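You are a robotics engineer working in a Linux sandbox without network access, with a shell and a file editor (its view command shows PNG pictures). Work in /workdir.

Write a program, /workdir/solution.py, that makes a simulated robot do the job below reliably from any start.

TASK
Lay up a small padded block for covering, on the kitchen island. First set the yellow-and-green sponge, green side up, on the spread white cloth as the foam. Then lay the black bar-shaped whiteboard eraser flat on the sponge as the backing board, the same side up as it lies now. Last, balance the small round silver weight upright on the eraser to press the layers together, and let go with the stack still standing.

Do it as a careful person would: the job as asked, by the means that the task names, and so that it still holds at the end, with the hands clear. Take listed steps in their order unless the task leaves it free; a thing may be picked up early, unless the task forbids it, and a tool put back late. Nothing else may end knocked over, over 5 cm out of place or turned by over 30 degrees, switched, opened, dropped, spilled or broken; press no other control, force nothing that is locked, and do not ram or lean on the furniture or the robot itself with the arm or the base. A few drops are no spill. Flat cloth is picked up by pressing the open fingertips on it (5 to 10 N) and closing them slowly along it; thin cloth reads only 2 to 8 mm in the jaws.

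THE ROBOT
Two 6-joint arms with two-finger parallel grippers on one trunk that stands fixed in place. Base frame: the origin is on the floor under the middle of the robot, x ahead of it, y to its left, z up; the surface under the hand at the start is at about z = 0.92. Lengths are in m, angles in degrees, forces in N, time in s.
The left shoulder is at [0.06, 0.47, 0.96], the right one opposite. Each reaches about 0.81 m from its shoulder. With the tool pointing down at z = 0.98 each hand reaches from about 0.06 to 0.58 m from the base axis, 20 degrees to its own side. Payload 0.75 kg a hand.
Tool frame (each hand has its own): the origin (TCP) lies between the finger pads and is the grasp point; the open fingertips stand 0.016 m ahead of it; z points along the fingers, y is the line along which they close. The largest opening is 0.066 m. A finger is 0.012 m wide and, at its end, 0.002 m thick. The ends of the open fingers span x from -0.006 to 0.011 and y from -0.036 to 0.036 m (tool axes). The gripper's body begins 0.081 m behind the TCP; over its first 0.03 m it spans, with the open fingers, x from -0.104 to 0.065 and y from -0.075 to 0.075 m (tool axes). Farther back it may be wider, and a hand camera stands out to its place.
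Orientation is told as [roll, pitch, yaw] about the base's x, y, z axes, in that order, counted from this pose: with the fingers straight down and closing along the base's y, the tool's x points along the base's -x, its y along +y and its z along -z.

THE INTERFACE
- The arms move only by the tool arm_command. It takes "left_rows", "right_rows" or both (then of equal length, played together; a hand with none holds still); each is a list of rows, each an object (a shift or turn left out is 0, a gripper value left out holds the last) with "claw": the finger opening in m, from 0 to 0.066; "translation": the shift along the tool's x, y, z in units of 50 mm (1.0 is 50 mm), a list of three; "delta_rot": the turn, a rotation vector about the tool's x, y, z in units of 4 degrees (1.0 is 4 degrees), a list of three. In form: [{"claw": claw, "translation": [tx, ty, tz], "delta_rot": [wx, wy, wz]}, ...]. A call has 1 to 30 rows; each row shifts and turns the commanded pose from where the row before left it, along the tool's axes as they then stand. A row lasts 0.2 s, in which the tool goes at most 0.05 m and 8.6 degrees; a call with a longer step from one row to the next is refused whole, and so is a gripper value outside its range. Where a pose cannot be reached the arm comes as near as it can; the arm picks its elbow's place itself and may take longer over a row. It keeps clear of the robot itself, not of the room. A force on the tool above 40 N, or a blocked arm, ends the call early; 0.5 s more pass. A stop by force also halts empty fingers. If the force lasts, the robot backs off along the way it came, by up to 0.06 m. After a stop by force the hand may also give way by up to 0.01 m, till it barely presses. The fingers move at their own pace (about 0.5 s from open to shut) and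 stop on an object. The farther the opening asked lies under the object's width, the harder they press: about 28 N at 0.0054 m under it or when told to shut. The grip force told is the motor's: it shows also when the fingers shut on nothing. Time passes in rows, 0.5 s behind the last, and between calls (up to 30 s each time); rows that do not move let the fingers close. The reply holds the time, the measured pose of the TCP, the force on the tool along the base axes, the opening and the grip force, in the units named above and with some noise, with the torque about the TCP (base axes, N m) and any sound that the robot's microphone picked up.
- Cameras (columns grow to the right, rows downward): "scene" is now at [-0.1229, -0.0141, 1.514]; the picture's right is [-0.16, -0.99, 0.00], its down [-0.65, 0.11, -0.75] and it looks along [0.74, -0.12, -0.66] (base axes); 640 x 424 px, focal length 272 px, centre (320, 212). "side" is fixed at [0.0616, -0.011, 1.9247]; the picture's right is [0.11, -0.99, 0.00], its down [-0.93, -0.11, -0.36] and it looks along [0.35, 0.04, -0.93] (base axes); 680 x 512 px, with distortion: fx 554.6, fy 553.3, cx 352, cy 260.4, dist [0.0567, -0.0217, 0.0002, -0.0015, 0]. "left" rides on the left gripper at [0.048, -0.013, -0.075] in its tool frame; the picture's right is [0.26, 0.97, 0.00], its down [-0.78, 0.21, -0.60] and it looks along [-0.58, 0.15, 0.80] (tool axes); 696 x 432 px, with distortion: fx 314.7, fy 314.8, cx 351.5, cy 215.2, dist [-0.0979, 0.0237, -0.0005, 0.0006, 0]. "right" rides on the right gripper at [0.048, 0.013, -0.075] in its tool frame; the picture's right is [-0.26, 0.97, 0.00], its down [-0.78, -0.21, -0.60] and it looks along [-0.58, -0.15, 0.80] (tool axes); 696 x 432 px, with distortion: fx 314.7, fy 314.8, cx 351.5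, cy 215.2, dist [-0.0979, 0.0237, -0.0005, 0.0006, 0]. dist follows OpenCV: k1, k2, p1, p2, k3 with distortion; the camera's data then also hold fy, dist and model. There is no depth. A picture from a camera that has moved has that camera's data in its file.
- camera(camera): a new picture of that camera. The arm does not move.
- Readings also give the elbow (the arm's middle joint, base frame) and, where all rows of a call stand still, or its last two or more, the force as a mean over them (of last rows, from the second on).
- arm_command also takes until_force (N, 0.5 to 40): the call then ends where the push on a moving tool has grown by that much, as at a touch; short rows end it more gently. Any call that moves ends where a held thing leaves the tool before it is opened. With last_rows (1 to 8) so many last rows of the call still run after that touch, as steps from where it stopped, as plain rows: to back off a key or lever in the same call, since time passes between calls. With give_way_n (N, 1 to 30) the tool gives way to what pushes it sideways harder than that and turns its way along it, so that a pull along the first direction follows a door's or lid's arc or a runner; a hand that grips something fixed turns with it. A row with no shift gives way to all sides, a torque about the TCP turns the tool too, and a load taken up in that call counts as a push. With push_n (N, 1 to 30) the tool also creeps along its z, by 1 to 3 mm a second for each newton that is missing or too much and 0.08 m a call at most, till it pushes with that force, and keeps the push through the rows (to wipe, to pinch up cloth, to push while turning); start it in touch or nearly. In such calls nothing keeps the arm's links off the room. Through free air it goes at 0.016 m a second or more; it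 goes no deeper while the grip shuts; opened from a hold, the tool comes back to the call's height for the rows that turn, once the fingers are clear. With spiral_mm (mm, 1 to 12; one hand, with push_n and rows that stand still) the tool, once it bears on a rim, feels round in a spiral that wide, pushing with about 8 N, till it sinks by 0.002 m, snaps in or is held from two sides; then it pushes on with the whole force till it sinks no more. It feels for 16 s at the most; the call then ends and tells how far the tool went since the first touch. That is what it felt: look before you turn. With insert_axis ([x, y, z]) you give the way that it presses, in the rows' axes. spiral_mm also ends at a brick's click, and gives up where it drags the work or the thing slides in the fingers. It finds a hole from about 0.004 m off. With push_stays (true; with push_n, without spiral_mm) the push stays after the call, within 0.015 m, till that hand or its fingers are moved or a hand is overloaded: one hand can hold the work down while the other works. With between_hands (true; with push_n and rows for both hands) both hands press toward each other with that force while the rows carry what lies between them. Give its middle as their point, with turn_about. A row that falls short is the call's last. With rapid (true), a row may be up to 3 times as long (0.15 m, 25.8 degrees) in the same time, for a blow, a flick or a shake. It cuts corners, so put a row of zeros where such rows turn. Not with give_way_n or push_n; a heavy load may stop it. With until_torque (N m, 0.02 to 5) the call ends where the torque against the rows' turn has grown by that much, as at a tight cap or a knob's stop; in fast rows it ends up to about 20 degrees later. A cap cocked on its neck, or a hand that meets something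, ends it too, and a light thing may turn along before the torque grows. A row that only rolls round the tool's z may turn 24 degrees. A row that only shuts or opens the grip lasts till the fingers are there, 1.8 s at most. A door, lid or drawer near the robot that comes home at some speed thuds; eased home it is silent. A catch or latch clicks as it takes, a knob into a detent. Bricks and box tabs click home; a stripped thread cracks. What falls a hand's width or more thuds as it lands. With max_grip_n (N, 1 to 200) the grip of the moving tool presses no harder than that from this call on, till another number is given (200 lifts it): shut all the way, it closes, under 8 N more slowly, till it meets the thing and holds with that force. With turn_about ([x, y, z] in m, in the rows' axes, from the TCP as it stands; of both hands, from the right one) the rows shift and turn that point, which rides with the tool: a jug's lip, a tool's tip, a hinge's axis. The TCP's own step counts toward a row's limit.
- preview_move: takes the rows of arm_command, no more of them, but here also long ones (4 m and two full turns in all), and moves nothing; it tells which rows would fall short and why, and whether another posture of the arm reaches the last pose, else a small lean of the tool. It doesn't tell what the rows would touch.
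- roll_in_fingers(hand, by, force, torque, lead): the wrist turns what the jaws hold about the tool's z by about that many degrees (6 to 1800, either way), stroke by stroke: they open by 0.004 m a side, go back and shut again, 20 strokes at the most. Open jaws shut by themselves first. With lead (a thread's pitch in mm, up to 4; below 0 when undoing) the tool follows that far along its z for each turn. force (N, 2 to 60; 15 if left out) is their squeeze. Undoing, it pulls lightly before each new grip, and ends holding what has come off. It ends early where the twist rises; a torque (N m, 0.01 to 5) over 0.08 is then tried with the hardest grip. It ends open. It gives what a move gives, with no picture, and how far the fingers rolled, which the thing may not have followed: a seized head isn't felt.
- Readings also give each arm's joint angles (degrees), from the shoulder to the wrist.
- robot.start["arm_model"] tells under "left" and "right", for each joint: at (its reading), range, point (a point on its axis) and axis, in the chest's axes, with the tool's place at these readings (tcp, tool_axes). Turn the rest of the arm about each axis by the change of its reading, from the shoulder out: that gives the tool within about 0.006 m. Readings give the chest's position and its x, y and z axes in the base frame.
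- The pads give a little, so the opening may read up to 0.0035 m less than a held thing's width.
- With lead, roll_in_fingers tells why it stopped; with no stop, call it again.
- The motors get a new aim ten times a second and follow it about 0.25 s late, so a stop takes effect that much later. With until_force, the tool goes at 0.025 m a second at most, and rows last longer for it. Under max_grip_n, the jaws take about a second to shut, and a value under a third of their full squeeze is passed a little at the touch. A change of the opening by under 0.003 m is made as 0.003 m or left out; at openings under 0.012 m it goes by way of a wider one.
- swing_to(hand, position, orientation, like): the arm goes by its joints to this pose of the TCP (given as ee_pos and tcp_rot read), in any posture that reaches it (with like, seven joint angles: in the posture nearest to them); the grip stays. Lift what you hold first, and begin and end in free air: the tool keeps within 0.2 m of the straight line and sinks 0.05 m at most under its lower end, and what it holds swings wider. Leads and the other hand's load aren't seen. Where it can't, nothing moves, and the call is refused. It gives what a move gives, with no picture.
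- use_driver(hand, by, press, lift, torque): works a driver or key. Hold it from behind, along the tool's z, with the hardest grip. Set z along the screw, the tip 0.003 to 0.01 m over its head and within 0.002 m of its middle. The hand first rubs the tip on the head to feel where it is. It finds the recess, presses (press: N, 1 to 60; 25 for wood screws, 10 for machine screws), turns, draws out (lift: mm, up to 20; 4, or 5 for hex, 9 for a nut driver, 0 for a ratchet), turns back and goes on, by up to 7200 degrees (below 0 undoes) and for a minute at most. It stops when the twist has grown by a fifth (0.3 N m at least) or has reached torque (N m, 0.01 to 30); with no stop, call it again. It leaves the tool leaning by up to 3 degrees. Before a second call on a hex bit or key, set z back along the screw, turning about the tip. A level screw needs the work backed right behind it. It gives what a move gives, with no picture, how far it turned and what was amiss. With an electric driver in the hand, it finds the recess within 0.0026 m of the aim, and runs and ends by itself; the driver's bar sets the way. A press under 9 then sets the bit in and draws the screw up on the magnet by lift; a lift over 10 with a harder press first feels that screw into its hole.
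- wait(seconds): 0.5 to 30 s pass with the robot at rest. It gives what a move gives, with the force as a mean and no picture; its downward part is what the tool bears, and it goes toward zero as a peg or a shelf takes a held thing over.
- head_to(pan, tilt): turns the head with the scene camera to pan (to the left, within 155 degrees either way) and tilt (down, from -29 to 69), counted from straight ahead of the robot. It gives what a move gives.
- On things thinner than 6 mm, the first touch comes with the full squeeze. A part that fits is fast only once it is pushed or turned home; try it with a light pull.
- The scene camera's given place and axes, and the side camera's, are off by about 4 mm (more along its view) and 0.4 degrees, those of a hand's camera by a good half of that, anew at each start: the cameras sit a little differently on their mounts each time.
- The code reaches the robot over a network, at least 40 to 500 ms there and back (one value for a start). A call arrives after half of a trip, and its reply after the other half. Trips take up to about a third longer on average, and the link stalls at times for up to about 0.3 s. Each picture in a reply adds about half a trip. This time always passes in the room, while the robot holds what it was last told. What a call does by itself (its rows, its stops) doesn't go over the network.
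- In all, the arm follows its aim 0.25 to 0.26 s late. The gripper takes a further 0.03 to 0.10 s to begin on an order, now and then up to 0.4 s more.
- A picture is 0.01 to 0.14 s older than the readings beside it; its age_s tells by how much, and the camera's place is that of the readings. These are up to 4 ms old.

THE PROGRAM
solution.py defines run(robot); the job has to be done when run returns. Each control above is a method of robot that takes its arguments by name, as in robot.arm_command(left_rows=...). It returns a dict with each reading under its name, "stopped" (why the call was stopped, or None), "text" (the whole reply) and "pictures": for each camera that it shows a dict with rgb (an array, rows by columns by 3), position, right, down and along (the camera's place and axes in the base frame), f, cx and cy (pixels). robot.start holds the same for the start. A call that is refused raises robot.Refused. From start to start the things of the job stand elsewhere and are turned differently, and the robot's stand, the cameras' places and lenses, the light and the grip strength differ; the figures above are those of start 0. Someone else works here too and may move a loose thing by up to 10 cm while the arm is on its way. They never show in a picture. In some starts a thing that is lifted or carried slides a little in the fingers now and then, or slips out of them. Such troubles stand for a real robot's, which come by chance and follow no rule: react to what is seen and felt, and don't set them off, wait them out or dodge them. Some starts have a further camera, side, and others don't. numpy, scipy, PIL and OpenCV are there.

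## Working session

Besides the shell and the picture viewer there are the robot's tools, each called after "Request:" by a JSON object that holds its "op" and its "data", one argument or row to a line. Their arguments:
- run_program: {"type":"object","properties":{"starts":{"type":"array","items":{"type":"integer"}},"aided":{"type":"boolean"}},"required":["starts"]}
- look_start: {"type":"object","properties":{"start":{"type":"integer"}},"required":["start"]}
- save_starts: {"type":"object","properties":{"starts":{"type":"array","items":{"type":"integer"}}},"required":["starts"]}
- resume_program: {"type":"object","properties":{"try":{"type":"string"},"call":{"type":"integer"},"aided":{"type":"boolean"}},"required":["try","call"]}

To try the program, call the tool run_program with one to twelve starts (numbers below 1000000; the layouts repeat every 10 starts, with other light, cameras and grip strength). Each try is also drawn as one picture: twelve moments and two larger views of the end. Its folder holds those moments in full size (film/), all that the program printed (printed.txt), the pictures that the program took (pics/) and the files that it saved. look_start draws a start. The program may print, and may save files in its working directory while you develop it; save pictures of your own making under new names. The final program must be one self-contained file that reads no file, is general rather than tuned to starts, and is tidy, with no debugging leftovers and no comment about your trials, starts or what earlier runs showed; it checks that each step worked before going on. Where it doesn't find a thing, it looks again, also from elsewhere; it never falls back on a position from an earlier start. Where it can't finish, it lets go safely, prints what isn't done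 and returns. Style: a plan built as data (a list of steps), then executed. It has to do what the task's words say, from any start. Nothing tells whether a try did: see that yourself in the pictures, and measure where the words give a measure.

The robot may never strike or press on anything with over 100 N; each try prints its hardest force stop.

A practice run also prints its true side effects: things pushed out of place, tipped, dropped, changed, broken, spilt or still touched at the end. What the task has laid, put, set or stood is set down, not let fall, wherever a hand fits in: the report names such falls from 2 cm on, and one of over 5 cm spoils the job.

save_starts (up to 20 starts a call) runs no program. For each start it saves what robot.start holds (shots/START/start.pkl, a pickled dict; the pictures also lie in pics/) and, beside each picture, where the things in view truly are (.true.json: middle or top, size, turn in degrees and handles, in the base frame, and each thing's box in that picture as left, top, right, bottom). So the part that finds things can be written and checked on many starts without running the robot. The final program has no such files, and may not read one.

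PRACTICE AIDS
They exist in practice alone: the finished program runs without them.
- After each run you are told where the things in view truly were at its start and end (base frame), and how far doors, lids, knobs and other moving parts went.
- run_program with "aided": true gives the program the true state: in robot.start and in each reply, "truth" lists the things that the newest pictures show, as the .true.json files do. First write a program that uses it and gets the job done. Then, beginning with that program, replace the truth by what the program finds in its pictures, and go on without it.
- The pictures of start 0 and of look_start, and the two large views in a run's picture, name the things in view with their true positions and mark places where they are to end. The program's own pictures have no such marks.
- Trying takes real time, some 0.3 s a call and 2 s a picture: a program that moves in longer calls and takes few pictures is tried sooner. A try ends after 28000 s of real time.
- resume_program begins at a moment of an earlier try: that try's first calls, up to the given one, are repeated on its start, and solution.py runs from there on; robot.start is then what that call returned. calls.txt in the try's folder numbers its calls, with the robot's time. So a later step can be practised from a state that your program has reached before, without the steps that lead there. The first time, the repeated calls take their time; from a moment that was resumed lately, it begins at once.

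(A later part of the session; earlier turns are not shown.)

View /workdir/pics/m0.png

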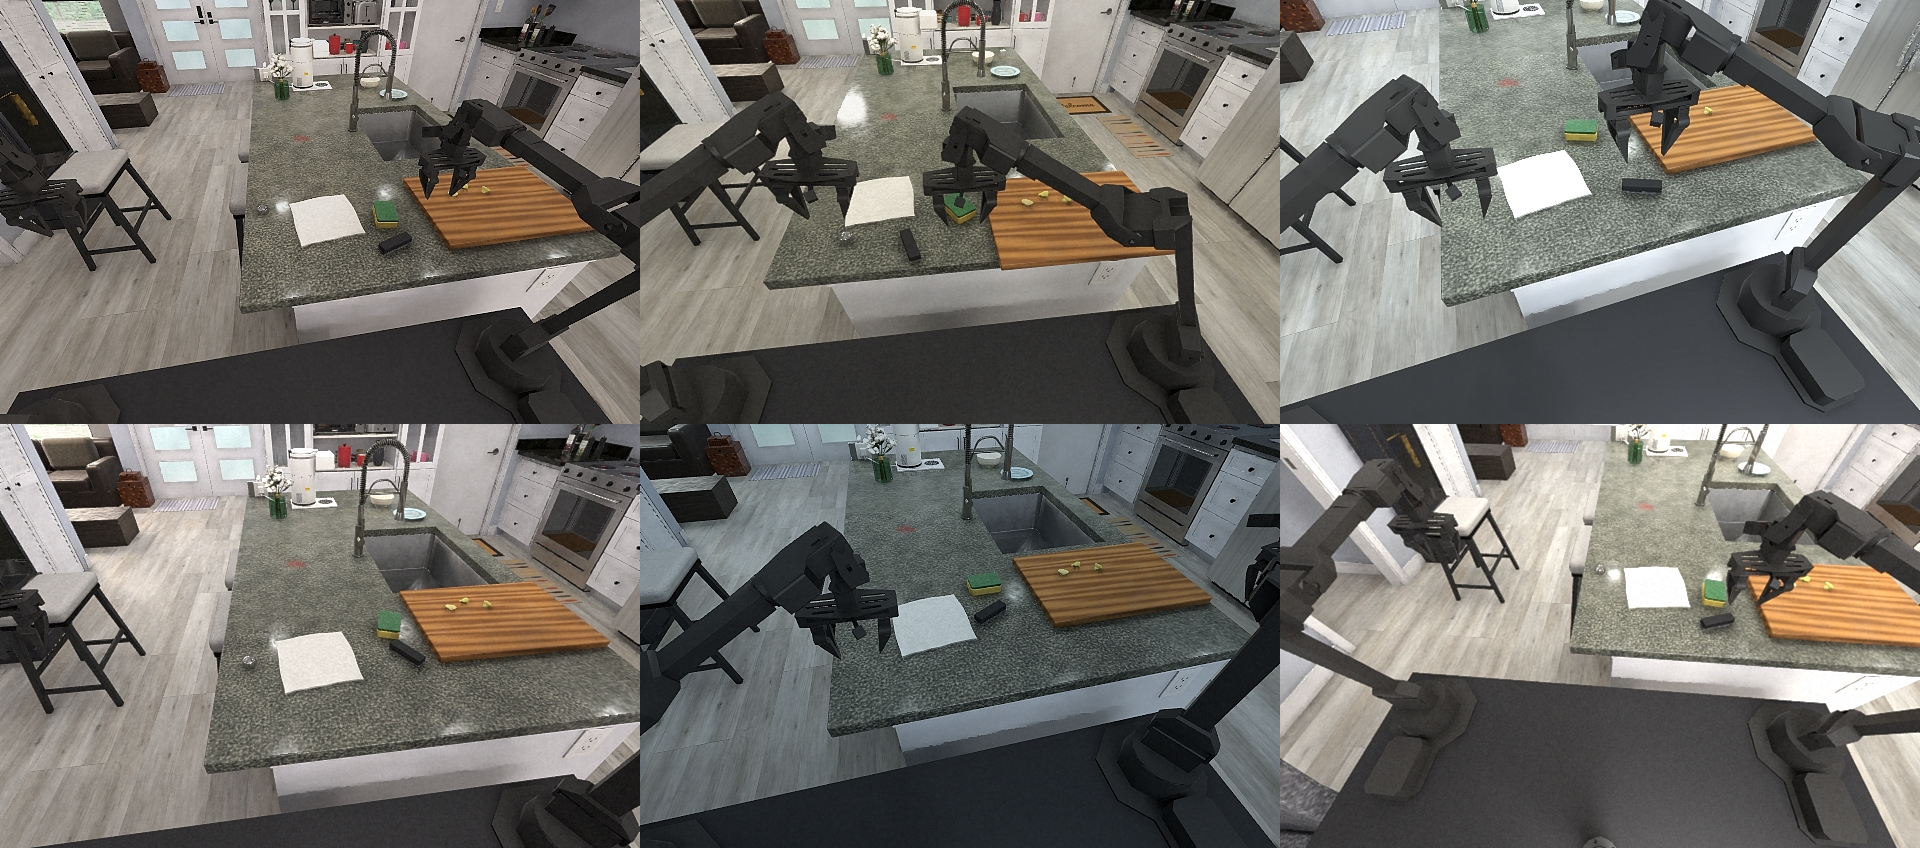

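View /workdir/pics/m1.png

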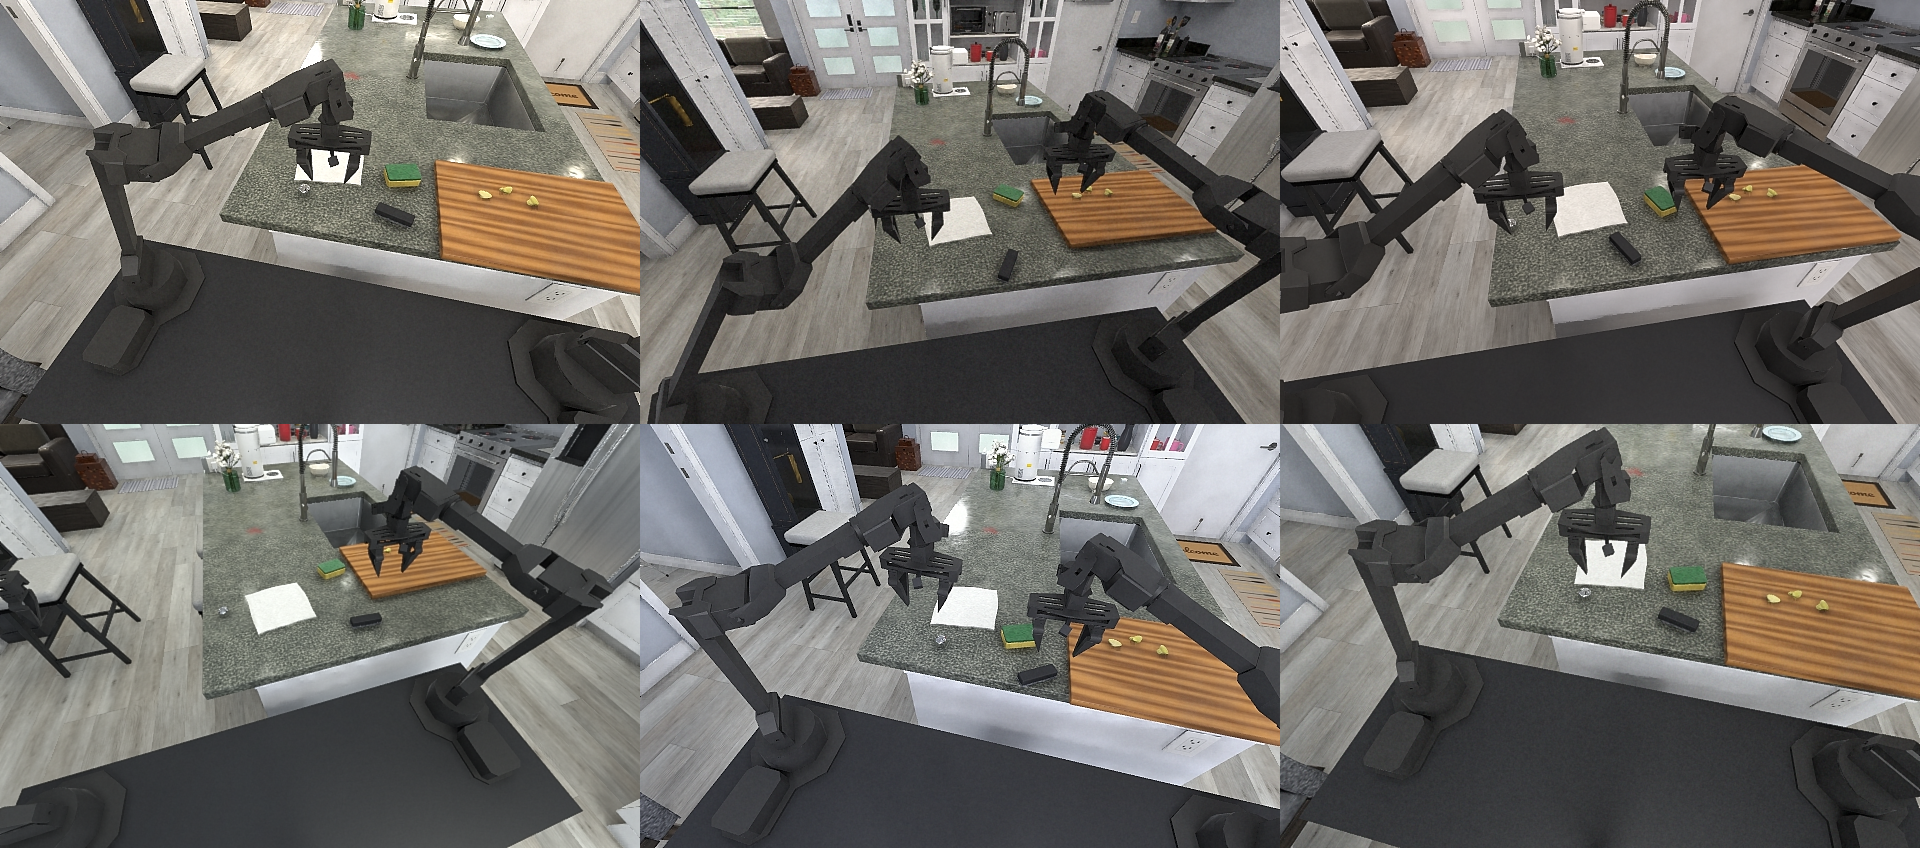

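```bash
cd /workdir; python3 - <<'E'
from PIL import Image
import json,glob,pickle
W=Image.new('RGB',(680*3,512*2))
for i in range(6):
    W.paste(Image.open(f'/workdir/shots/{i}/pics/000_side.png'),((i%3)*680,(i//3)*512))
W.save('pics/m0.png')
crops=[]
for s in range(20):
    for cam in ['left','right','side','scene']:
        for t in json.load(open(f'shots/{s}/pics/000_{cam}.true.json'))['things']:
            if t['name']=='napkin weight' and 'box' in t:
                b=t['box']; cx=(b[0]+b[2])/2; cy=(b[1]+b[3])/2; r=max(b[2]-b[0],b[3]-b[1])*1.0
                crops.append((cam,Image.open(f'shots/{s}/pics/000_{cam}.png').crop((int(cx-r),int(cy-r),int(cx+r),int(cy+r))).resize((200,200),Image.BICUBIC)))
crops.sort(key=lambda c:c[0])
print([c[0] for c in crops])
W=Image.new('RGB',(2000,200*((len(crops)+9)//10)))
for i,c in enumerate(crops): W.paste(c[1],((i%10)*200,(i//10)*200))
W.save('pics/m1.png')
for s in range(20):
    d=pickle.load(open(f'shots/{s}/start.pkl','rb'))
    p=d['pictures']['side']; print(s,p['position'],p['along'],p['f'],p['rgb'].shape, p.get('dist'))
E
```

```text
['left', 'left', 'left', 'left', 'left', 'left', 'left', 'left', 'left', 'left', 'left', 'left', 'left', 'left', 'left', 'right', 'right', 'right', 'right', 'scene', 'scene', 'scene', 'scene', 'scene', 'scene', 'scene', 'scene', 'scene', 'scene', 'scene', 'scene', 'scene', 'scene', 'scene', 'side', 'side', 'side', 'side', 'side', 'side', 'side', 'side', 'side', 'side', 'side', 'side', 'side', 'side', 'side', 'side', 'side', 'side', 'side', 'side']
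0 [ 0.0616 -0.011   1.9247] [ 0.3549  0.0406 -0.934 ] 554.6 (512, 680, 3) [ 0.0567 -0.0217  0.0002 -0.0015  0.    ]
1 [ 0.5592 -0.0482  1.8015] [-0.2598  0.161  -0.9521] 568.6 (512, 680, 3) [ 0.0567 -0.0217  0.0002 -0.0015  0.    ]
2 [0.6153 0.1382 1.8501] [-0.1285 -0.3015 -0.9448] 550.3 (512, 680, 3) [ 0.0567 -0.0217  0.0002 -0.0015  0.    ]
3 [0.7683 0.1    2.0953] [-0.4031 -0.1325 -0.9055] 558.2 (512, 680, 3) [ 0.0567 -0.0217  0.0002 -0.0015  0.    ]
4 [ 0.627  -0.1967  2.0493] [-0.1671  0.0072 -0.9859] 448.6 (512, 680, 3) [ 0.0567 -0.0217  0.0002 -0.0015  0.    ]
5 [ 0.4285 -0.4946  1.9755] [-0.1189  0.4762 -0.8713] 692.6 (512, 680, 3) [ 0.0567 -0.0217  0.0002 -0.0015  0.    ]
6 [0.1381 0.1053 1.8787] [ 0.3422 -0.2701 -0.9   ] 607.9 (512, 680, 3) [ 0.0567 -0.0217  0.0002 -0.0015  0.    ]
7 [0.0575 0.0618 1.8585] [ 0.3911 -0.1451 -0.9088] 661.9 (512, 680, 3) [ 0.0567 -0.0217  0.0002 -0.0015  0.    ]
8 [0.7236 0.1321 1.9994] [-0.3938 -0.158  -0.9055] 523.0 (512, 680, 3) [ 0.0567 -0.0217  0.0002 -0.0015  0.    ]
9 [0.5176 0.3263 2.1482] [-0.1954 -0.2458 -0.9494] 692.6 (512, 680, 3) [ 0.0567 -0.0217  0.0002 -0.0015  0.    ]
10 [0.6084 0.3729 2.2848] [-0.1552 -0.3608 -0.9196] 692.6 (512, 680, 3) [ 0.0567 -0.0217  0.0002 -0.0015  0.    ]
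11 [ 0.3163 -0.27    2.0248] [ 0.0259  0.3607 -0.9323] 692.6 (512, 680, 3) [ 0.0567 -0.0217  0.0002 -0.0015  0.    ]
12 [ 0.6367 -0.182   1.8772] [-0.1286  0.1108 -0.9855] 586.4 (512, 680, 3) [ 0.0567 -0.0217  0.0002 -0.0015  0.    ]
13 [ 0.2853 -0.3807  2.1273] [ 0.1686  0.2694 -0.9482] 692.6 (512, 680, 3) [ 0.0567 -0.0217  0.0002 -0.0015  0.    ]
14 [ 0.723  -0.377   2.1631] [-0.1898  0.2554 -0.948 ] 692.6 (512, 680, 3) [ 0.0567 -0.0217  0.0002 -0.0015  0.    ]
15 [0.3593 0.0362 1.962 ] [-0.0634 -0.0157 -0.9979] 643.5 (512, 680, 3) [ 0.0567 -0.0217  0.0002 -0.0015  0.    ]
16 [0.2878 0.4099 1.9888] [ 0.0835 -0.5246 -0.8473] 692.6 (512, 680, 3) [ 0.0567 -0.0217  0.0002 -0.0015  0.    ]
17 [0.2632 0.1619 1.8772] [ 0.0851 -0.3473 -0.9339] 618.8 (512, 680, 3) [ 0.0567 -0.0217  0.0002 -0.0015  0.    ]
18 [ 0.3405 -0.3589  2.0284] [ 0.1321  0.235  -0.963 ] 670.3 (512, 680, 3) [ 0.0567 -0.0217  0.0002 -0.0015  0.    ]
19 [ 0.5822 -0.0177  1.8019] [-0.3422  0.1027 -0.934 ] 665.8 (512, 680, 3) [ 0.0567 -0.0217  0.0002 -0.0015  0.    ]
```

View /workdir/pics/m0.png

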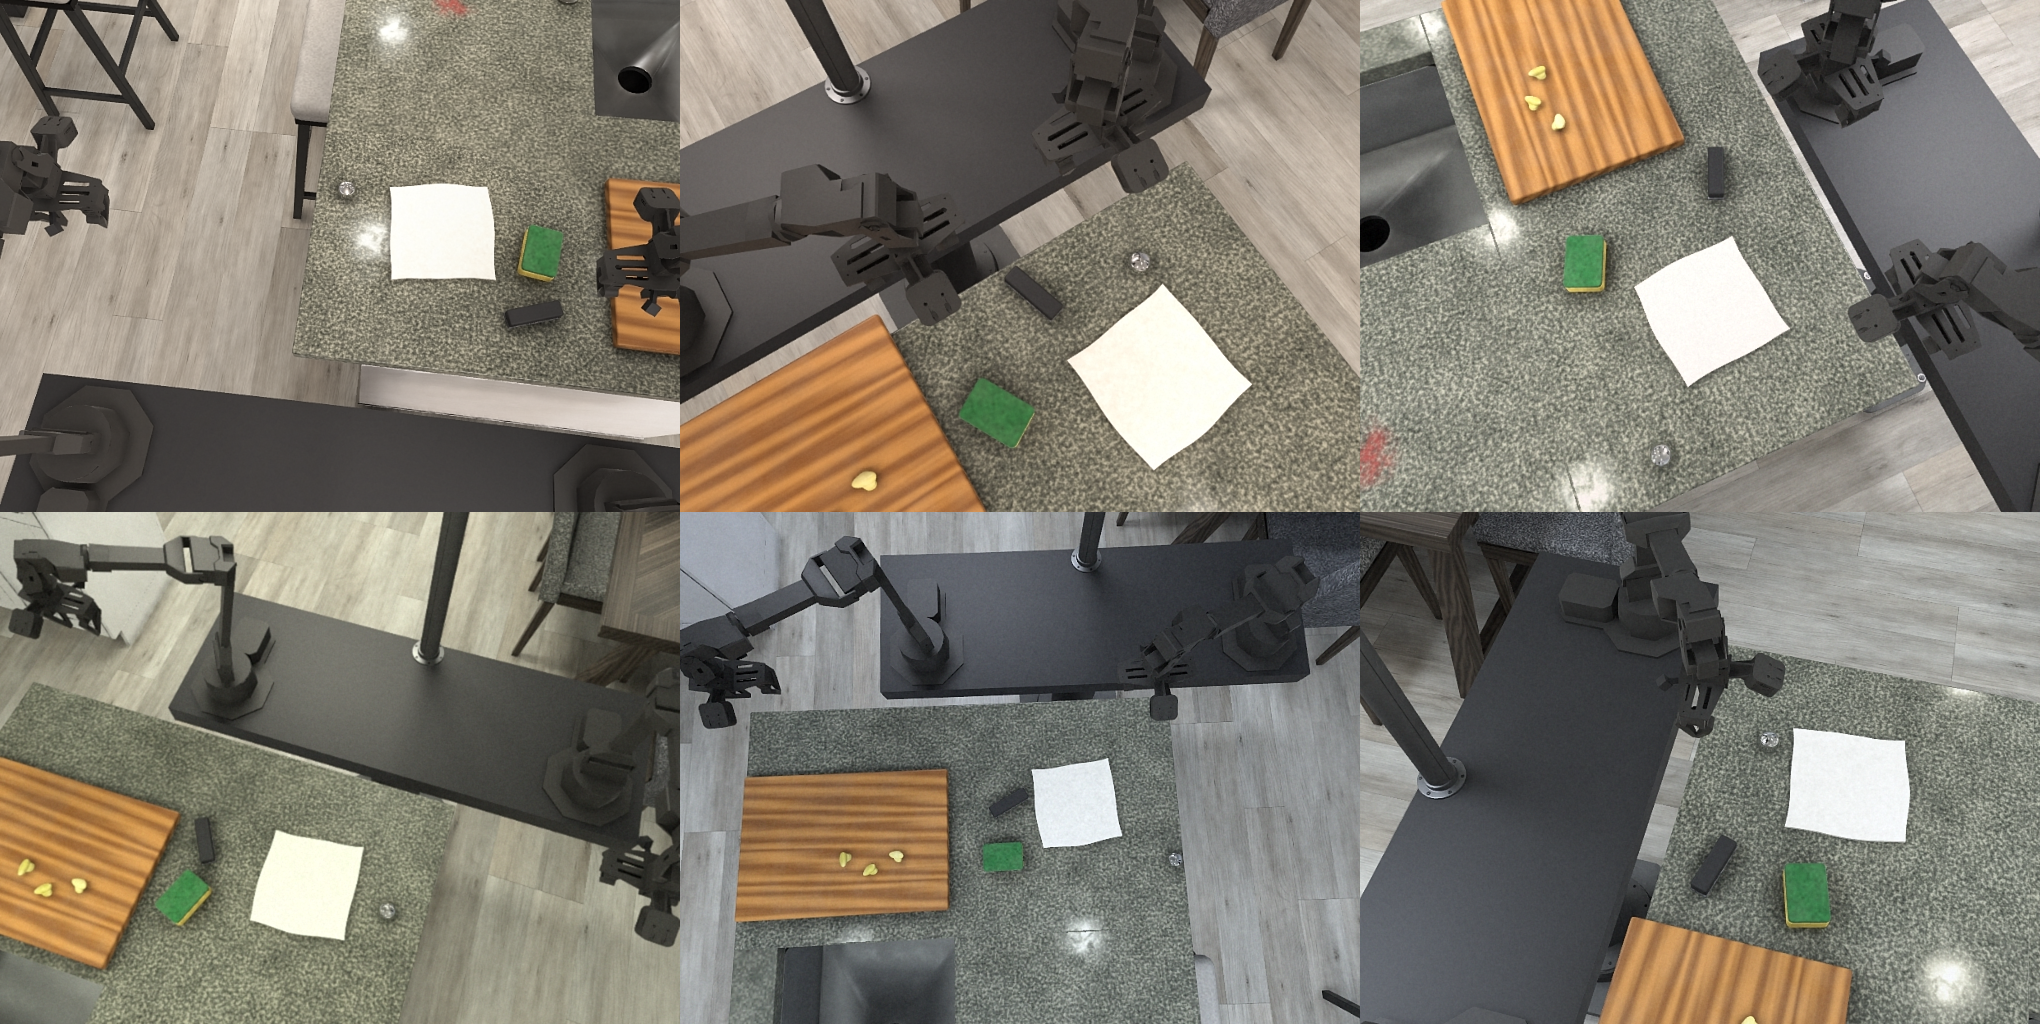

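View /workdir/pics/m1.png

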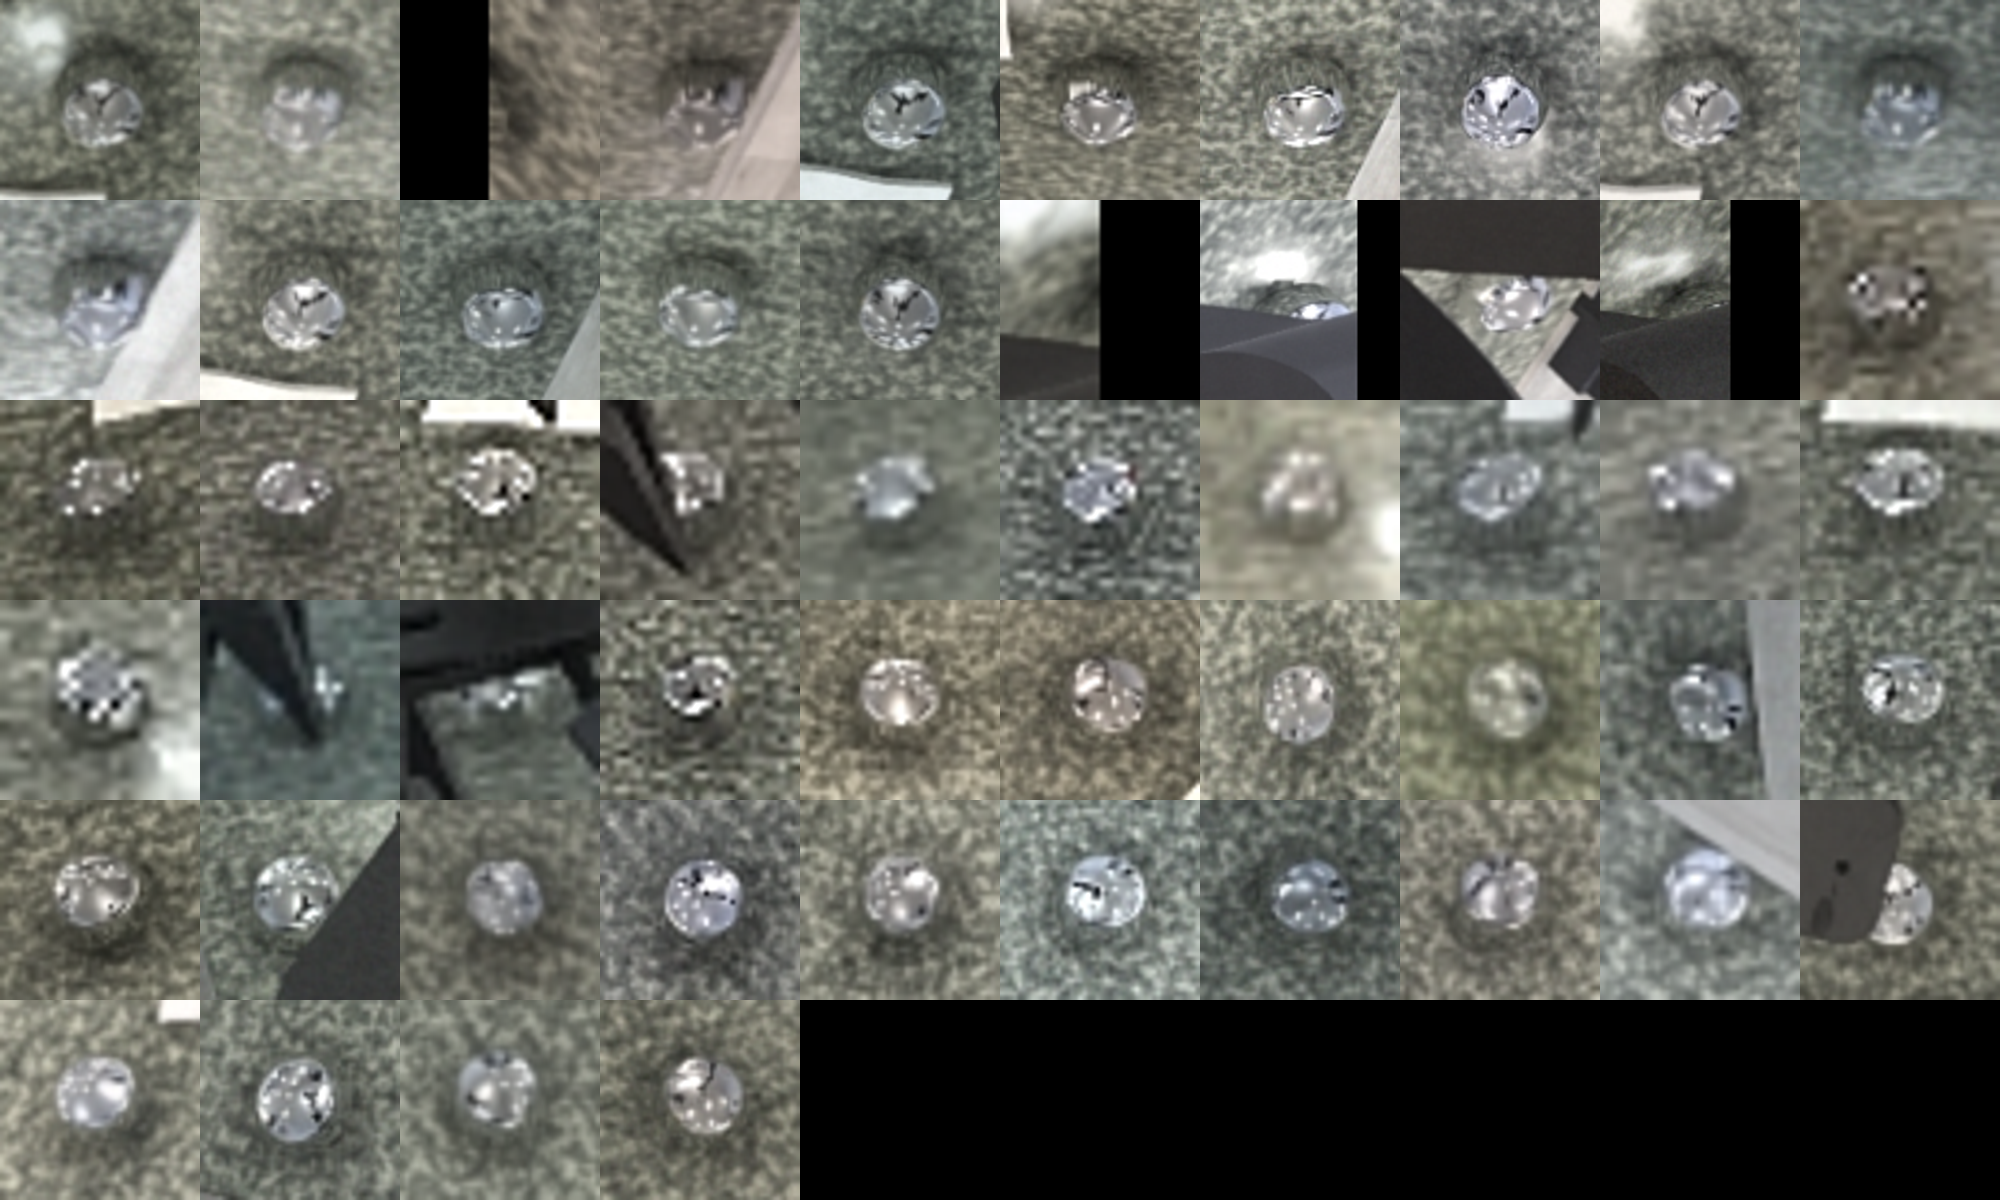

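```bash
cd /workdir; mkdir -p dev; cat > dev/base.py <<'E'
import numpy as np, pickle, time
from scipy.spatial.transform import Rotation as Rot
R0 = np.diag([-1., 1., -1.])
def rpy2R(r): return Rot.from_euler('xyz', r, degrees=True).as_matrix() @ R0
def R2rpy(R): return Rot.from_matrix(R @ R0).as_euler('xyz', degrees=True)
def pose(r, h): return np.array(r[h+'_ee_pos']), rpy2R(r[h+'_tcp_rot'])
def rows_between(p0,R0_,p1,R1,step=0.03,turn=6,claw=None):
    rv=Rot.from_matrix(R0_.T@R1).as_rotvec()
    n=max(1,int(np.ceil(max(np.linalg.norm(p1-p0)/step,np.degrees(np.linalg.norm(rv))/turn))))
    rows=[];R=R0_.copy()
    for i in range(n):
        row={'translation':list(map(float,R.T@(p1-p0)/n/0.05)),'delta_rot':list(map(float,np.degrees(rv)/n/4))}
        if claw is not None: row['claw']=claw
        rows.append(row); R=R@Rot.from_rotvec(rv/n).as_matrix()
    return rows
E
cat dev/base.py > solution.py; cat >> solution.py <<'E'
def run(robot):
    log=[]
    def show(tag,r,h='right'):
        print(tag, r['clock'], r[h+'_ee_pos'], r[h+'_tcp_rot'], r[h+'_wrist_force'], r[h+'_joint angles'], r['stopped'], list(r.get('pictures',{})))
        log.append((tag,r)); return r
    print([a for a in dir(robot) if not a.startswith('_')])
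    r=show('start',robot.start)
    r=show('zero',robot.arm_command(right_rows=[{}])); print(r['text']); print(r.keys())
    for i in range(3): r=show('zero',robot.arm_command(right_rows=[{'translation':[0,0,0]}]))
    for i in range(6): r=show('y+1mm',robot.arm_command(right_rows=[{'translation':[0,0.02,0]}]))
    for i in range(6): r=show('y-1mm',robot.arm_command(right_rows=[{'translation':[0,-0.02,0]}]))
    r=show('wait',robot.wait(seconds=1))
    r=robot.preview_move(right_rows=[{'translation':[-3,6,2]}]); print(r)
    r=show('swing',robot.swing_to(hand='right',position=[0.45,-0.2,1.06],orientation=[0,0,30])); print(r['text'])
    r=show('cam',robot.camera(camera='right')); print(r['text']); print(r.keys())
    for i in range(2): r=show('zero',robot.arm_command(right_rows=[{'translation':[0,0,0]}]))
    r=show('head',robot.head_to(pan=-5,tilt=45)); print(r['text'])
    pickle.dump(log,open('log.pkl','wb'))
E
```

```text
(no output)
```

Request:
{"op": "run_program", "data": {
  "starts": [0],
  "aided": true
}}

```text
start 0: the program crashed; ended at 21 s after 20 calls; force stops 0; side effects: none; picture: runs/002_start0/film.png
truly, at the start (base frame, m): sponge middle [0.491, -0.319, 0.936]; dish cloth middle [0.523, -0.132, 0.923], its own corners [[0.41, -0.043, 0.924], [0.431, -0.239, 0.923], [0.629, -0.218, 0.923], [0.607, -0.022, 0.923]], 100% lying open; whiteboard eraser middle [0.37, -0.307, 0.933], turned -72.0 degrees; napkin weight middle [0.588, 0.063, 0.933], turned -139.0 degrees; squeezed lime wedge middle [0.537, -0.57, 0.952], turned -90.0 degrees; squeezed lime wedge middle [0.567, -0.63, 0.952], turned -40.0 degrees; butcher block board middle [0.497, -0.695, 0.932], turned -90.0 degrees; squeezed lime wedge middle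 [0.537, -0.69, 0.952], turned 10.0 degrees
truly, at the end (base frame, m): sponge middle [0.491, -0.319, 0.936]; dish cloth middle [0.523, -0.132, 0.923], its own corners [[0.41, -0.043, 0.924], [0.431, -0.239, 0.923], [0.629, -0.218, 0.923], [0.607, -0.022, 0.923]], 100% lying open; whiteboard eraser middle [0.37, -0.307, 0.933], turned -72.0 degrees; napkin weight middle [0.588, 0.063, 0.933], turned -139.0 degrees
top_z': 0.925, 'own_corners': [[0.41, -0.043, 0.924], [0.431, -0.239, 0.923], [0.629, -0.218, 0.923], [0.607, -0.022, 0.923]], 'lies_open': 1.0}, {'name': 'whiteboard eraser', 'centre': [0.37, -0.307, 0.933], 'size': [0.1, 0.03, 0.026], 'yaw': -72.0, 'tilt': 0, 'foot_top_z': [0.92, 0.946]}, {'name': 'napkin weight', 'centre': [0.588, 0.063, 0.933], 'size': [0.04, 0.04, 0.027], 'yaw': -139.0, 'tilt': 0, 'foot_top_z': [0.92, 0.947]}, {'name': 'squeezed lime wedge', 'centre': [0.537, -0.57, 0.952], 'size': [0.033, 0.026, 0.016], 'yaw': -90.0, 'tilt': 0, 'foot_top_z': [0.944, 0.96]}, {'name': 'squeezed lime wedge', 'centre': [0.567, -0.63, 0.952], 'size': [0.033, 0.026, 0.016], 'yaw': -40.0, 'tilt': 0, 'foot_top_z': [0.944, 0.96]}, {'name': 'butcher block board', 'centre': [0.497, -0.695, 0.932], 'size': [0.49, 0.34, 0.024], 'yaw': -90.0, 'tilt': 0, 'foot_top_z': [0.92, 0.944]}, {'name': 'squeezed lime wedge', 'centre': [0.537, -0.69, 0.952], 'size': [0.033, 0.026, 0.016], 'yaw': 10.0, 'tilt': 0, 'foot_top_z': [0.944, 0.96]}], 'pictures': {}}
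swing 20.6 [0.4488, -0.2029, 1.0535] [-0.1, 1.1, 29.6] [-19.0, -13.3, -9.4] [34.5, 24.6, 0.0, 56.7, 0.0, 99.9, 4.8] None []
clock: 20.6
left_ee_pos: [0.3967, 0.4706, 1.1003]
left_tcp_rot: [-0.2, 0.5, 0.0]
left_wrist_force: [-0.7, -0.4, 0.6]
left_moment: [0.04, 0.06, 0.04]
left_finger_gap: 0.0659
left_gripper_force: 0.0
left_joint angles: [-0.2, -3.6, 0.0, 86.5, 0.2, 97.6, -0.2]
left_elbow: [0.101, 0.4701, 1.263]
right_ee_pos: [0.4488, -0.2029, 1.0535]
right_tcp_rot: [-0.1, 1.1, 29.6]
right_wrist_force: [-19.0, -13.3, -9.4]
right_moment: [0.02, -0.05, -0.07]
right_finger_gap: 0.0659
right_gripper_force: 0.0
right_joint angles: [34.5, 24.6, 0.0, 56.7, 0.0, 99.9, 4.8]
right_elbow: [0.208, -0.369, 1.2081]
chest position: [-0.0, 0.0, 0.96]
chest axes: [[1.0, 0.0001, 0.0], [-0.0001, 1.0, 0.0], [0.0, 0.0, 1.0]]
head pan, tilt: [-9.5, 41.0]
Traceback (most recent call last):
  File "solution.py", line 30, in run
    r=show('cam',robot.camera(camera='right')); print(r['text']); print(r.keys())
  File "solution.py", line 19, in show
    print(tag, r['clock'], r[h+'_ee_pos'], r[h+'_tcp_rot'], r[h+'_wrist_force'], r[h+'_joint angles'], r['stopped'], list(r.get('pictures',{})))
               ~^^^^^^^^^
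KeyError: 'clock'
```

```bash
cd /workdir; ls -R runs/002_start0 | head -40; cut -c1-330 runs/002_start0/printed.txt | grep -v '^left\|^chest'; cat runs/002_start0/calls.txt | cut -c1-200 | head -30
```

```text
runs/002_start0:
calls.txt
film
film.png
pics
printed.txt
solution.py

runs/002_start0/film:
00_0s.png
01_0s.png
02_5s.png
03_5s.png
04_10s.png
05_10s.png
06_16s.png
07_16s.png
08_21s.png
09_21s.png
10_21s.png
11_21s.png

runs/002_start0/pics:
000_left.json
000_left.png
000_right.json
000_right.png
000_scene.json
000_scene.png
000_side.json
000_side.png
024_right.json
024_right.png
['Refused', 'start']
start 0.0 [0.3724, -0.3954, 1.1045] [-0.1, 0.4, -0.3] [-0.1, 0.7, 0.1] [13.4, -6.5, 0.0, 88.9, 0.0, 98.0, 13.7] None ['scene', 'right', 'left', 'side']
zero 0.9 [0.3724, -0.3954, 1.1044] [-0.1, 0.4, -0.3] [0.9, -0.4, 1.9] [13.4, -6.5, 0.0, 89.0, 0.0, 98.0, 13.7] None []
clock: 0.9
right_ee_pos: [0.3724, -0.3954, 1.1044]
right_tcp_rot: [-0.1, 0.4, -0.3]
right_wrist_force: [0.9, -0.4, 1.9]
right_mean force: [1.09, 0.24, 2.35]
right_moment: [-0.13, 0.32, -0.02]
right_finger_gap: 0.0659
right_gripper_force: 0.0
right_joint angles: [13.4, -6.5, 0.0, 89.0, 0.0, 98.0, 13.7]
right_elbow: [0.0852, -0.4642, 1.265]
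right joints allow a turn about the tool's z of: [160.0, -180.0]
head pan, tilt: [-9.5, 41.0]
dict_keys(['stopped', 'text', 'clock', 'left_ee_pos', 'left_tcp_rot', 'left_wrist_force', 'left_mean force', 'left_moment', 'left_finger_gap', 'left_gripper_force', 'left_joint angles', 'left_elbow', 'right_ee_pos', 'right_tcp_rot', 'right_wrist_force', 'right_mean force', 'right_moment', 'right_finger_gap', 'right_gripper_force
zero 1.9 [0.3724, -0.3954, 1.1044] [-0.1, 0.4, -0.3] [0.4, 0.8, 2.1] [13.4, -6.5, 0.0, 89.0, 0.0, 98.0, 13.7] None []
zero 3.0 [0.3724, -0.3954, 1.1044] [-0.1, 0.4, -0.3] [2.0, 0.5, 1.8] [13.4, -6.5, 0.0, 89.0, 0.0, 98.0, 13.7] None []
zero 4.1 [0.3725, -0.3954, 1.1044] [-0.1, 0.4, -0.3] [0.9, -0.3, 2.0] [13.4, -6.5, 0.0, 89.0, 0.0, 98.0, 13.7] None []
y+1mm 5.1 [0.3724, -0.3952, 1.1043] [-0.1, 0.4, -0.3] [3.5, -0.1, 2.8] [13.5, -6.5, 0.0, 89.0, 0.0, 97.9, 13.7] None []
y+1mm 6.2 [0.3723, -0.3939, 1.1044] [-0.1, 0.4, -0.3] [-1.3, -0.8, -2.3] [13.7, -6.5, 0.0, 89.0, 0.0, 97.9, 13.9] None []
y+1mm 7.2 [0.372, -0.393, 1.1046] [-0.1, 0.3, -0.3] [-6.3, -2.5, -5.7] [13.8, -6.5, 0.0, 89.0, 0.0, 97.9, 14.1] None []
y+1mm 8.3 [0.3719, -0.3922, 1.1044] [-0.1, 0.3, -0.3] [-3.3, -1.4, -1.9] [14.0, -6.5, 0.0, 88.9, 0.0, 97.9, 14.3] None []
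y+1mm 9.3 [0.3718, -0.3913, 1.1047] [-0.1, 0.3, -0.3] [-4.2, -1.7, -2.5] [14.2, -6.5, 0.0, 88.9, 0.0, 97.9, 14.4] None []
y+1mm 10.3 [0.3716, -0.3904, 1.1045] [-0.1, 0.3, -0.3] [-4.5, -1.8, -2.7] [14.3, -6.5, 0.0, 88.9, 0.0, 97.9, 14.6] None []
y-1mm 11.4 [0.3717, -0.3903, 1.1046] [-0.1, 0.3, -0.3] [-2.1, -0.1, 0.0] [14.4, -6.5, 0.0, 88.9, 0.0, 97.9, 14.6] None []
y-1mm 12.4 [0.3717, -0.3903, 1.1046] [-0.1, 0.2, -0.3] [-0.7, -0.5, 0.3] [14.4, -6.5, 0.0, 88.9, 0.0, 97.9, 14.6] None []
y-1mm 13.4 [0.372, -0.3912, 1.1048] [-0.1, 0.2, -0.4] [5.3, 2.8, 6.4] [14.2, -6.5, 0.0, 88.9, 0.0, 97.9, 14.5] None []
y-1mm 14.5 [0.3722, -0.3923, 1.1045] [-0.1, 0.2, -0.4] [5.4, 1.7, 6.1] [14.0, -6.5, 0.0, 88.9, 0.0, 97.9, 14.3] None []
y-1mm 15.6 [0.3726, -0.3933, 1.1046] [-0.1, 0.2, -0.4] [2.2, 1.0, 1.9] [13.8, -6.5, 0.0, 88.9, 0.0, 97.8, 14.1] None []
y-1mm 16.7 [0.3728, -0.3947, 1.1044] [-0.1, 0.2, -0.4] [1.4, 2.2, 1.5] [13.6, -6.5, 0.0, 88.9, 0.0, 97.8, 13.9] None []
wait 18.5 [0.3728, -0.3948, 1.1044] [-0.1, 0.3, -0.4] [2.1, 1.2, 1.1] [13.5, -6.5, 0.0, 89.0, 0.0, 97.8, 13.9] None []
{'stopped': None, 'text': 'right hand would fall short: row 1 (row 1: the arm is stretched; short by 0.058 m and 0.0 degrees; no clear posture reaches the last pose from here; it does with the tool turned by [21.0, -21.0, 0.0] degrees about the base axes)', 'right hand would fall short': 'row 1 (row 1: the arm is stretched; shor
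swing 20.6 [0.4488, -0.2029, 1.0535] [-0.1, 1.1, 29.6] [-19.0, -13.3, -9.4] [34.5, 24.6, 0.0, 56.7, 0.0, 99.9, 4.8] None []
clock: 20.6
right_ee_pos: [0.4488, -0.2029, 1.0535]
right_tcp_rot: [-0.1, 1.1, 29.6]
right_wrist_force: [-19.0, -13.3, -9.4]
right_moment: [0.02, -0.05, -0.07]
right_finger_gap: 0.0659
right_gripper_force: 0.0
right_joint angles: [34.5, 24.6, 0.0, 56.7, 0.0, 99.9, 4.8]
right_elbow: [0.208, -0.369, 1.2081]
head pan, tilt: [-9.5, 41.0]
Traceback (most recent call last):
  File "solution.py", line 30, in run
    r=show('cam',robot.camera(camera='right')); print(r['text']); print(r.keys())
  File "solution.py", line 19, in show
    print(tag, r['clock'], r[h+'_ee_pos'], r[h+'_tcp_rot'], r[h+'_wrist_force'], r[h+'_joint angles'], r['stopped'], list(r.get('pictures',{})))
               ~^^^^^^^^^
KeyError: 'clock'
1 0.9 s arm_command
2 1.9 s arm_command
3 3.0 s arm_command
4 4.1 s arm_command
5 5.1 s arm_command
6 6.2 s arm_command
7 7.2 s arm_command
8 8.3 s arm_command
9 9.3 s arm_command
10 10.3 s arm_command
11 11.4 s arm_command
12 12.4 s arm_command
13 13.4 s arm_command
14 14.5 s arm_command
15 15.6 s arm_command
16 16.7 s arm_command
17 18.5 s wait
18 18.9 s preview_move
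19 20.6 s swing_to
20 20.9 s camera
```

```bash
cd /workdir; cat >> dev/base.py <<'E'
UPPER, FORE, HAND, CRANK = 0.3059, 0.300, 0.200, np.radians(11.31)
SH={'left':np.array([0.06,0.47,0.96]),'right':np.array([0.06,-0.47,0.96])}
def Rz(a): return Rot.from_euler('z',a).as_matrix()
def Ry(a): return Rot.from_euler('y',a).as_matrix()
def Rx(a): return Rot.from_euler('x',a).as_matrix()
def ik(h,p,R):
    w=p-HAND*R[:,2]-SH[h]
    az=np.arctan2(w[1],w[0]); r=np.hypot(w[0],w[1]); d=np.linalg.norm(w)
    if d>UPPER+FORE: return None
    bend=np.arccos((d*d-UPPER**2-FORE**2)/(2*UPPER*FORE))
    up=np.arctan2(r,w[2])-np.arctan2(FORE*np.sin(bend),UPPER+FORE*np.cos(bend))
    M=(Rz(az)@Ry(up+bend)).T@R
    q5=np.arctan2(M[1,2],M[0,2]); q6=np.arccos(M[2,2]); q7=np.arctan2(M[2,1],-M[2,0])
    return np.degrees([az,up-CRANK,0,bend+CRANK,q5,q6,q7])
def fk(h,q):
    q=np.radians(q)
    A=Rz(q[0]); p=SH[h]+A@Ry(q[1]+CRANK)@[0,0,UPPER]
    B=A@Ry(q[1]+q[3]); p=p+B@[0,0,FORE]
    R=B@Rz(q[4])@Ry(q[5])@Rz(q[6])
    return p+HAND*R[:,2],R
E
python3 - <<'E'
import sys; sys.path.insert(0,'/workdir/dev')
from base import *
np.set_printoptions(precision=2,suppress=True)
for s in [0,1,3,5]:
    d=pickle.load(open(f'/workdir/shots/{s}/start.pkl','rb'))
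    for h in ['left','right']:
        print(h,ik(h,*pose(d,h)),d[h+'_joint angles'])
E
cat dev/base.py > solution.py; cat >> solution.py <<'E'
def run(robot):
    log=[]
    rng=np.random.default_rng(1)
    park={'left':[0.25,0.62,1.15],'right':[0.25,-0.62,1.15]}
    for h in park: robot.swing_to(hand=h,position=park[h],orientation=[0,0,0])
    r=robot.head_to(pan=0,tilt=45)
    log.append(('scene',r,robot.camera(camera='scene')))
    log.append(('side',r,robot.camera(camera='side')))
    for h,sg in [('right',1),('left',-1)]:
        for (x,y,z,rel,tilt) in [(0.40,-0.25,1.06,0,0),(0.43,-0.22,1.06,0,0),(0.43,-0.22,1.02,0,0),(0.43,-0.22,1.02,60,0),(0.43,-0.22,1.02,150,0),(0.43,-0.22,1.02,-80,0),(0.52,-0.1,1.05,0,25),(0.52,-0.1,1.05,160,25),(0.52,-0.1,1.02,90,25),(0.55,-0.05,1.04,160,38),(0.33,-0.05,1.03,0,0),(0.33,-0.05,1.03,0,-0.01)]:
            p=np.array([x,y*sg,z])
            if h=='left': p=p+[0,-0.08,0] if y<-0.2 else p
            az=np.arctan2(*(p-SH[h])[1::-1])
            R=Rz(az)@Ry(-np.radians(tilt))@Rz(np.radians(rel)*sg)@R0
            q=ik(h,p,R)
            if q is None: print('no',h,p); continue
            like=q.copy()
            if h=='left': like[[0,4,6]]*=-1
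            else: like[6]*=1
            try:
                r=robot.swing_to(hand=h,position=p.tolist(),orientation=R2rpy(R).tolist())
            except robot.Refused as e:
                print('refused',e); continue
            c=robot.camera(camera=h)
            log.append((h,r,c,p,R))
            pm,Rm=pose(r,h)
            print(h,np.round(q,1),r[h+'_joint angles'],np.round((pm-p)*1000,1),np.round(np.degrees(Rot.from_matrix(Rm@R.T).as_rotvec()),1),r[h+'_wrist_force'],r['stopped'])
            if rel in (150,160) or tilt==25: log.append(('scene2',r,robot.camera(camera='scene')))
        robot.swing_to(hand=h,position=park[h],orientation=[0,0,0])
    pickle.dump(log,open('log.pkl','wb'))
E
```

```text
left [ 0.14 -3.71  0.   86.57 -0.1  97.64  0.23] [-0.1, -3.6, 0.0, 86.5, 0.1, 97.7, -0.2]
right [13.43 -6.57  0.   88.98 -0.   98.   13.73] [13.4, -6.5, 0.0, 88.9, 0.0, 98.0, 13.7]
left [-49.16   0.96   0.    73.2    0.1  106.41 -49.13] [49.1, 1.0, 0.0, 73.2, 0.0, 106.4, 49.0]
right [ 61.47  27.55   0.    42.29   0.02 110.97  61.37] [61.5, 27.6, 0.0, 42.3, 0.0, 111.0, 61.4]
left [  0.18  -2.54   0.    79.43  -0.1  103.51   0.05] [-0.2, -2.5, 0.0, 79.4, 0.1, 103.5, -0.2]
right [-61.23 -14.89   0.    92.84  -0.08 103.57 -61.24] [-61.3, -14.8, 0.0, 92.8, -0.1, 103.5, -61.3]
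left [-60.46  18.9    0.    55.99   0.04 105.78 -60.45] [60.5, 19.0, 0.0, 55.9, 0.0, 105.8, 60.4]
right [-43.1    2.7    0.    81.05  -0.07  98.24 -42.99] [-43.0, 2.8, 0.0, 81.0, -0.1, 98.2, -43.0]
```

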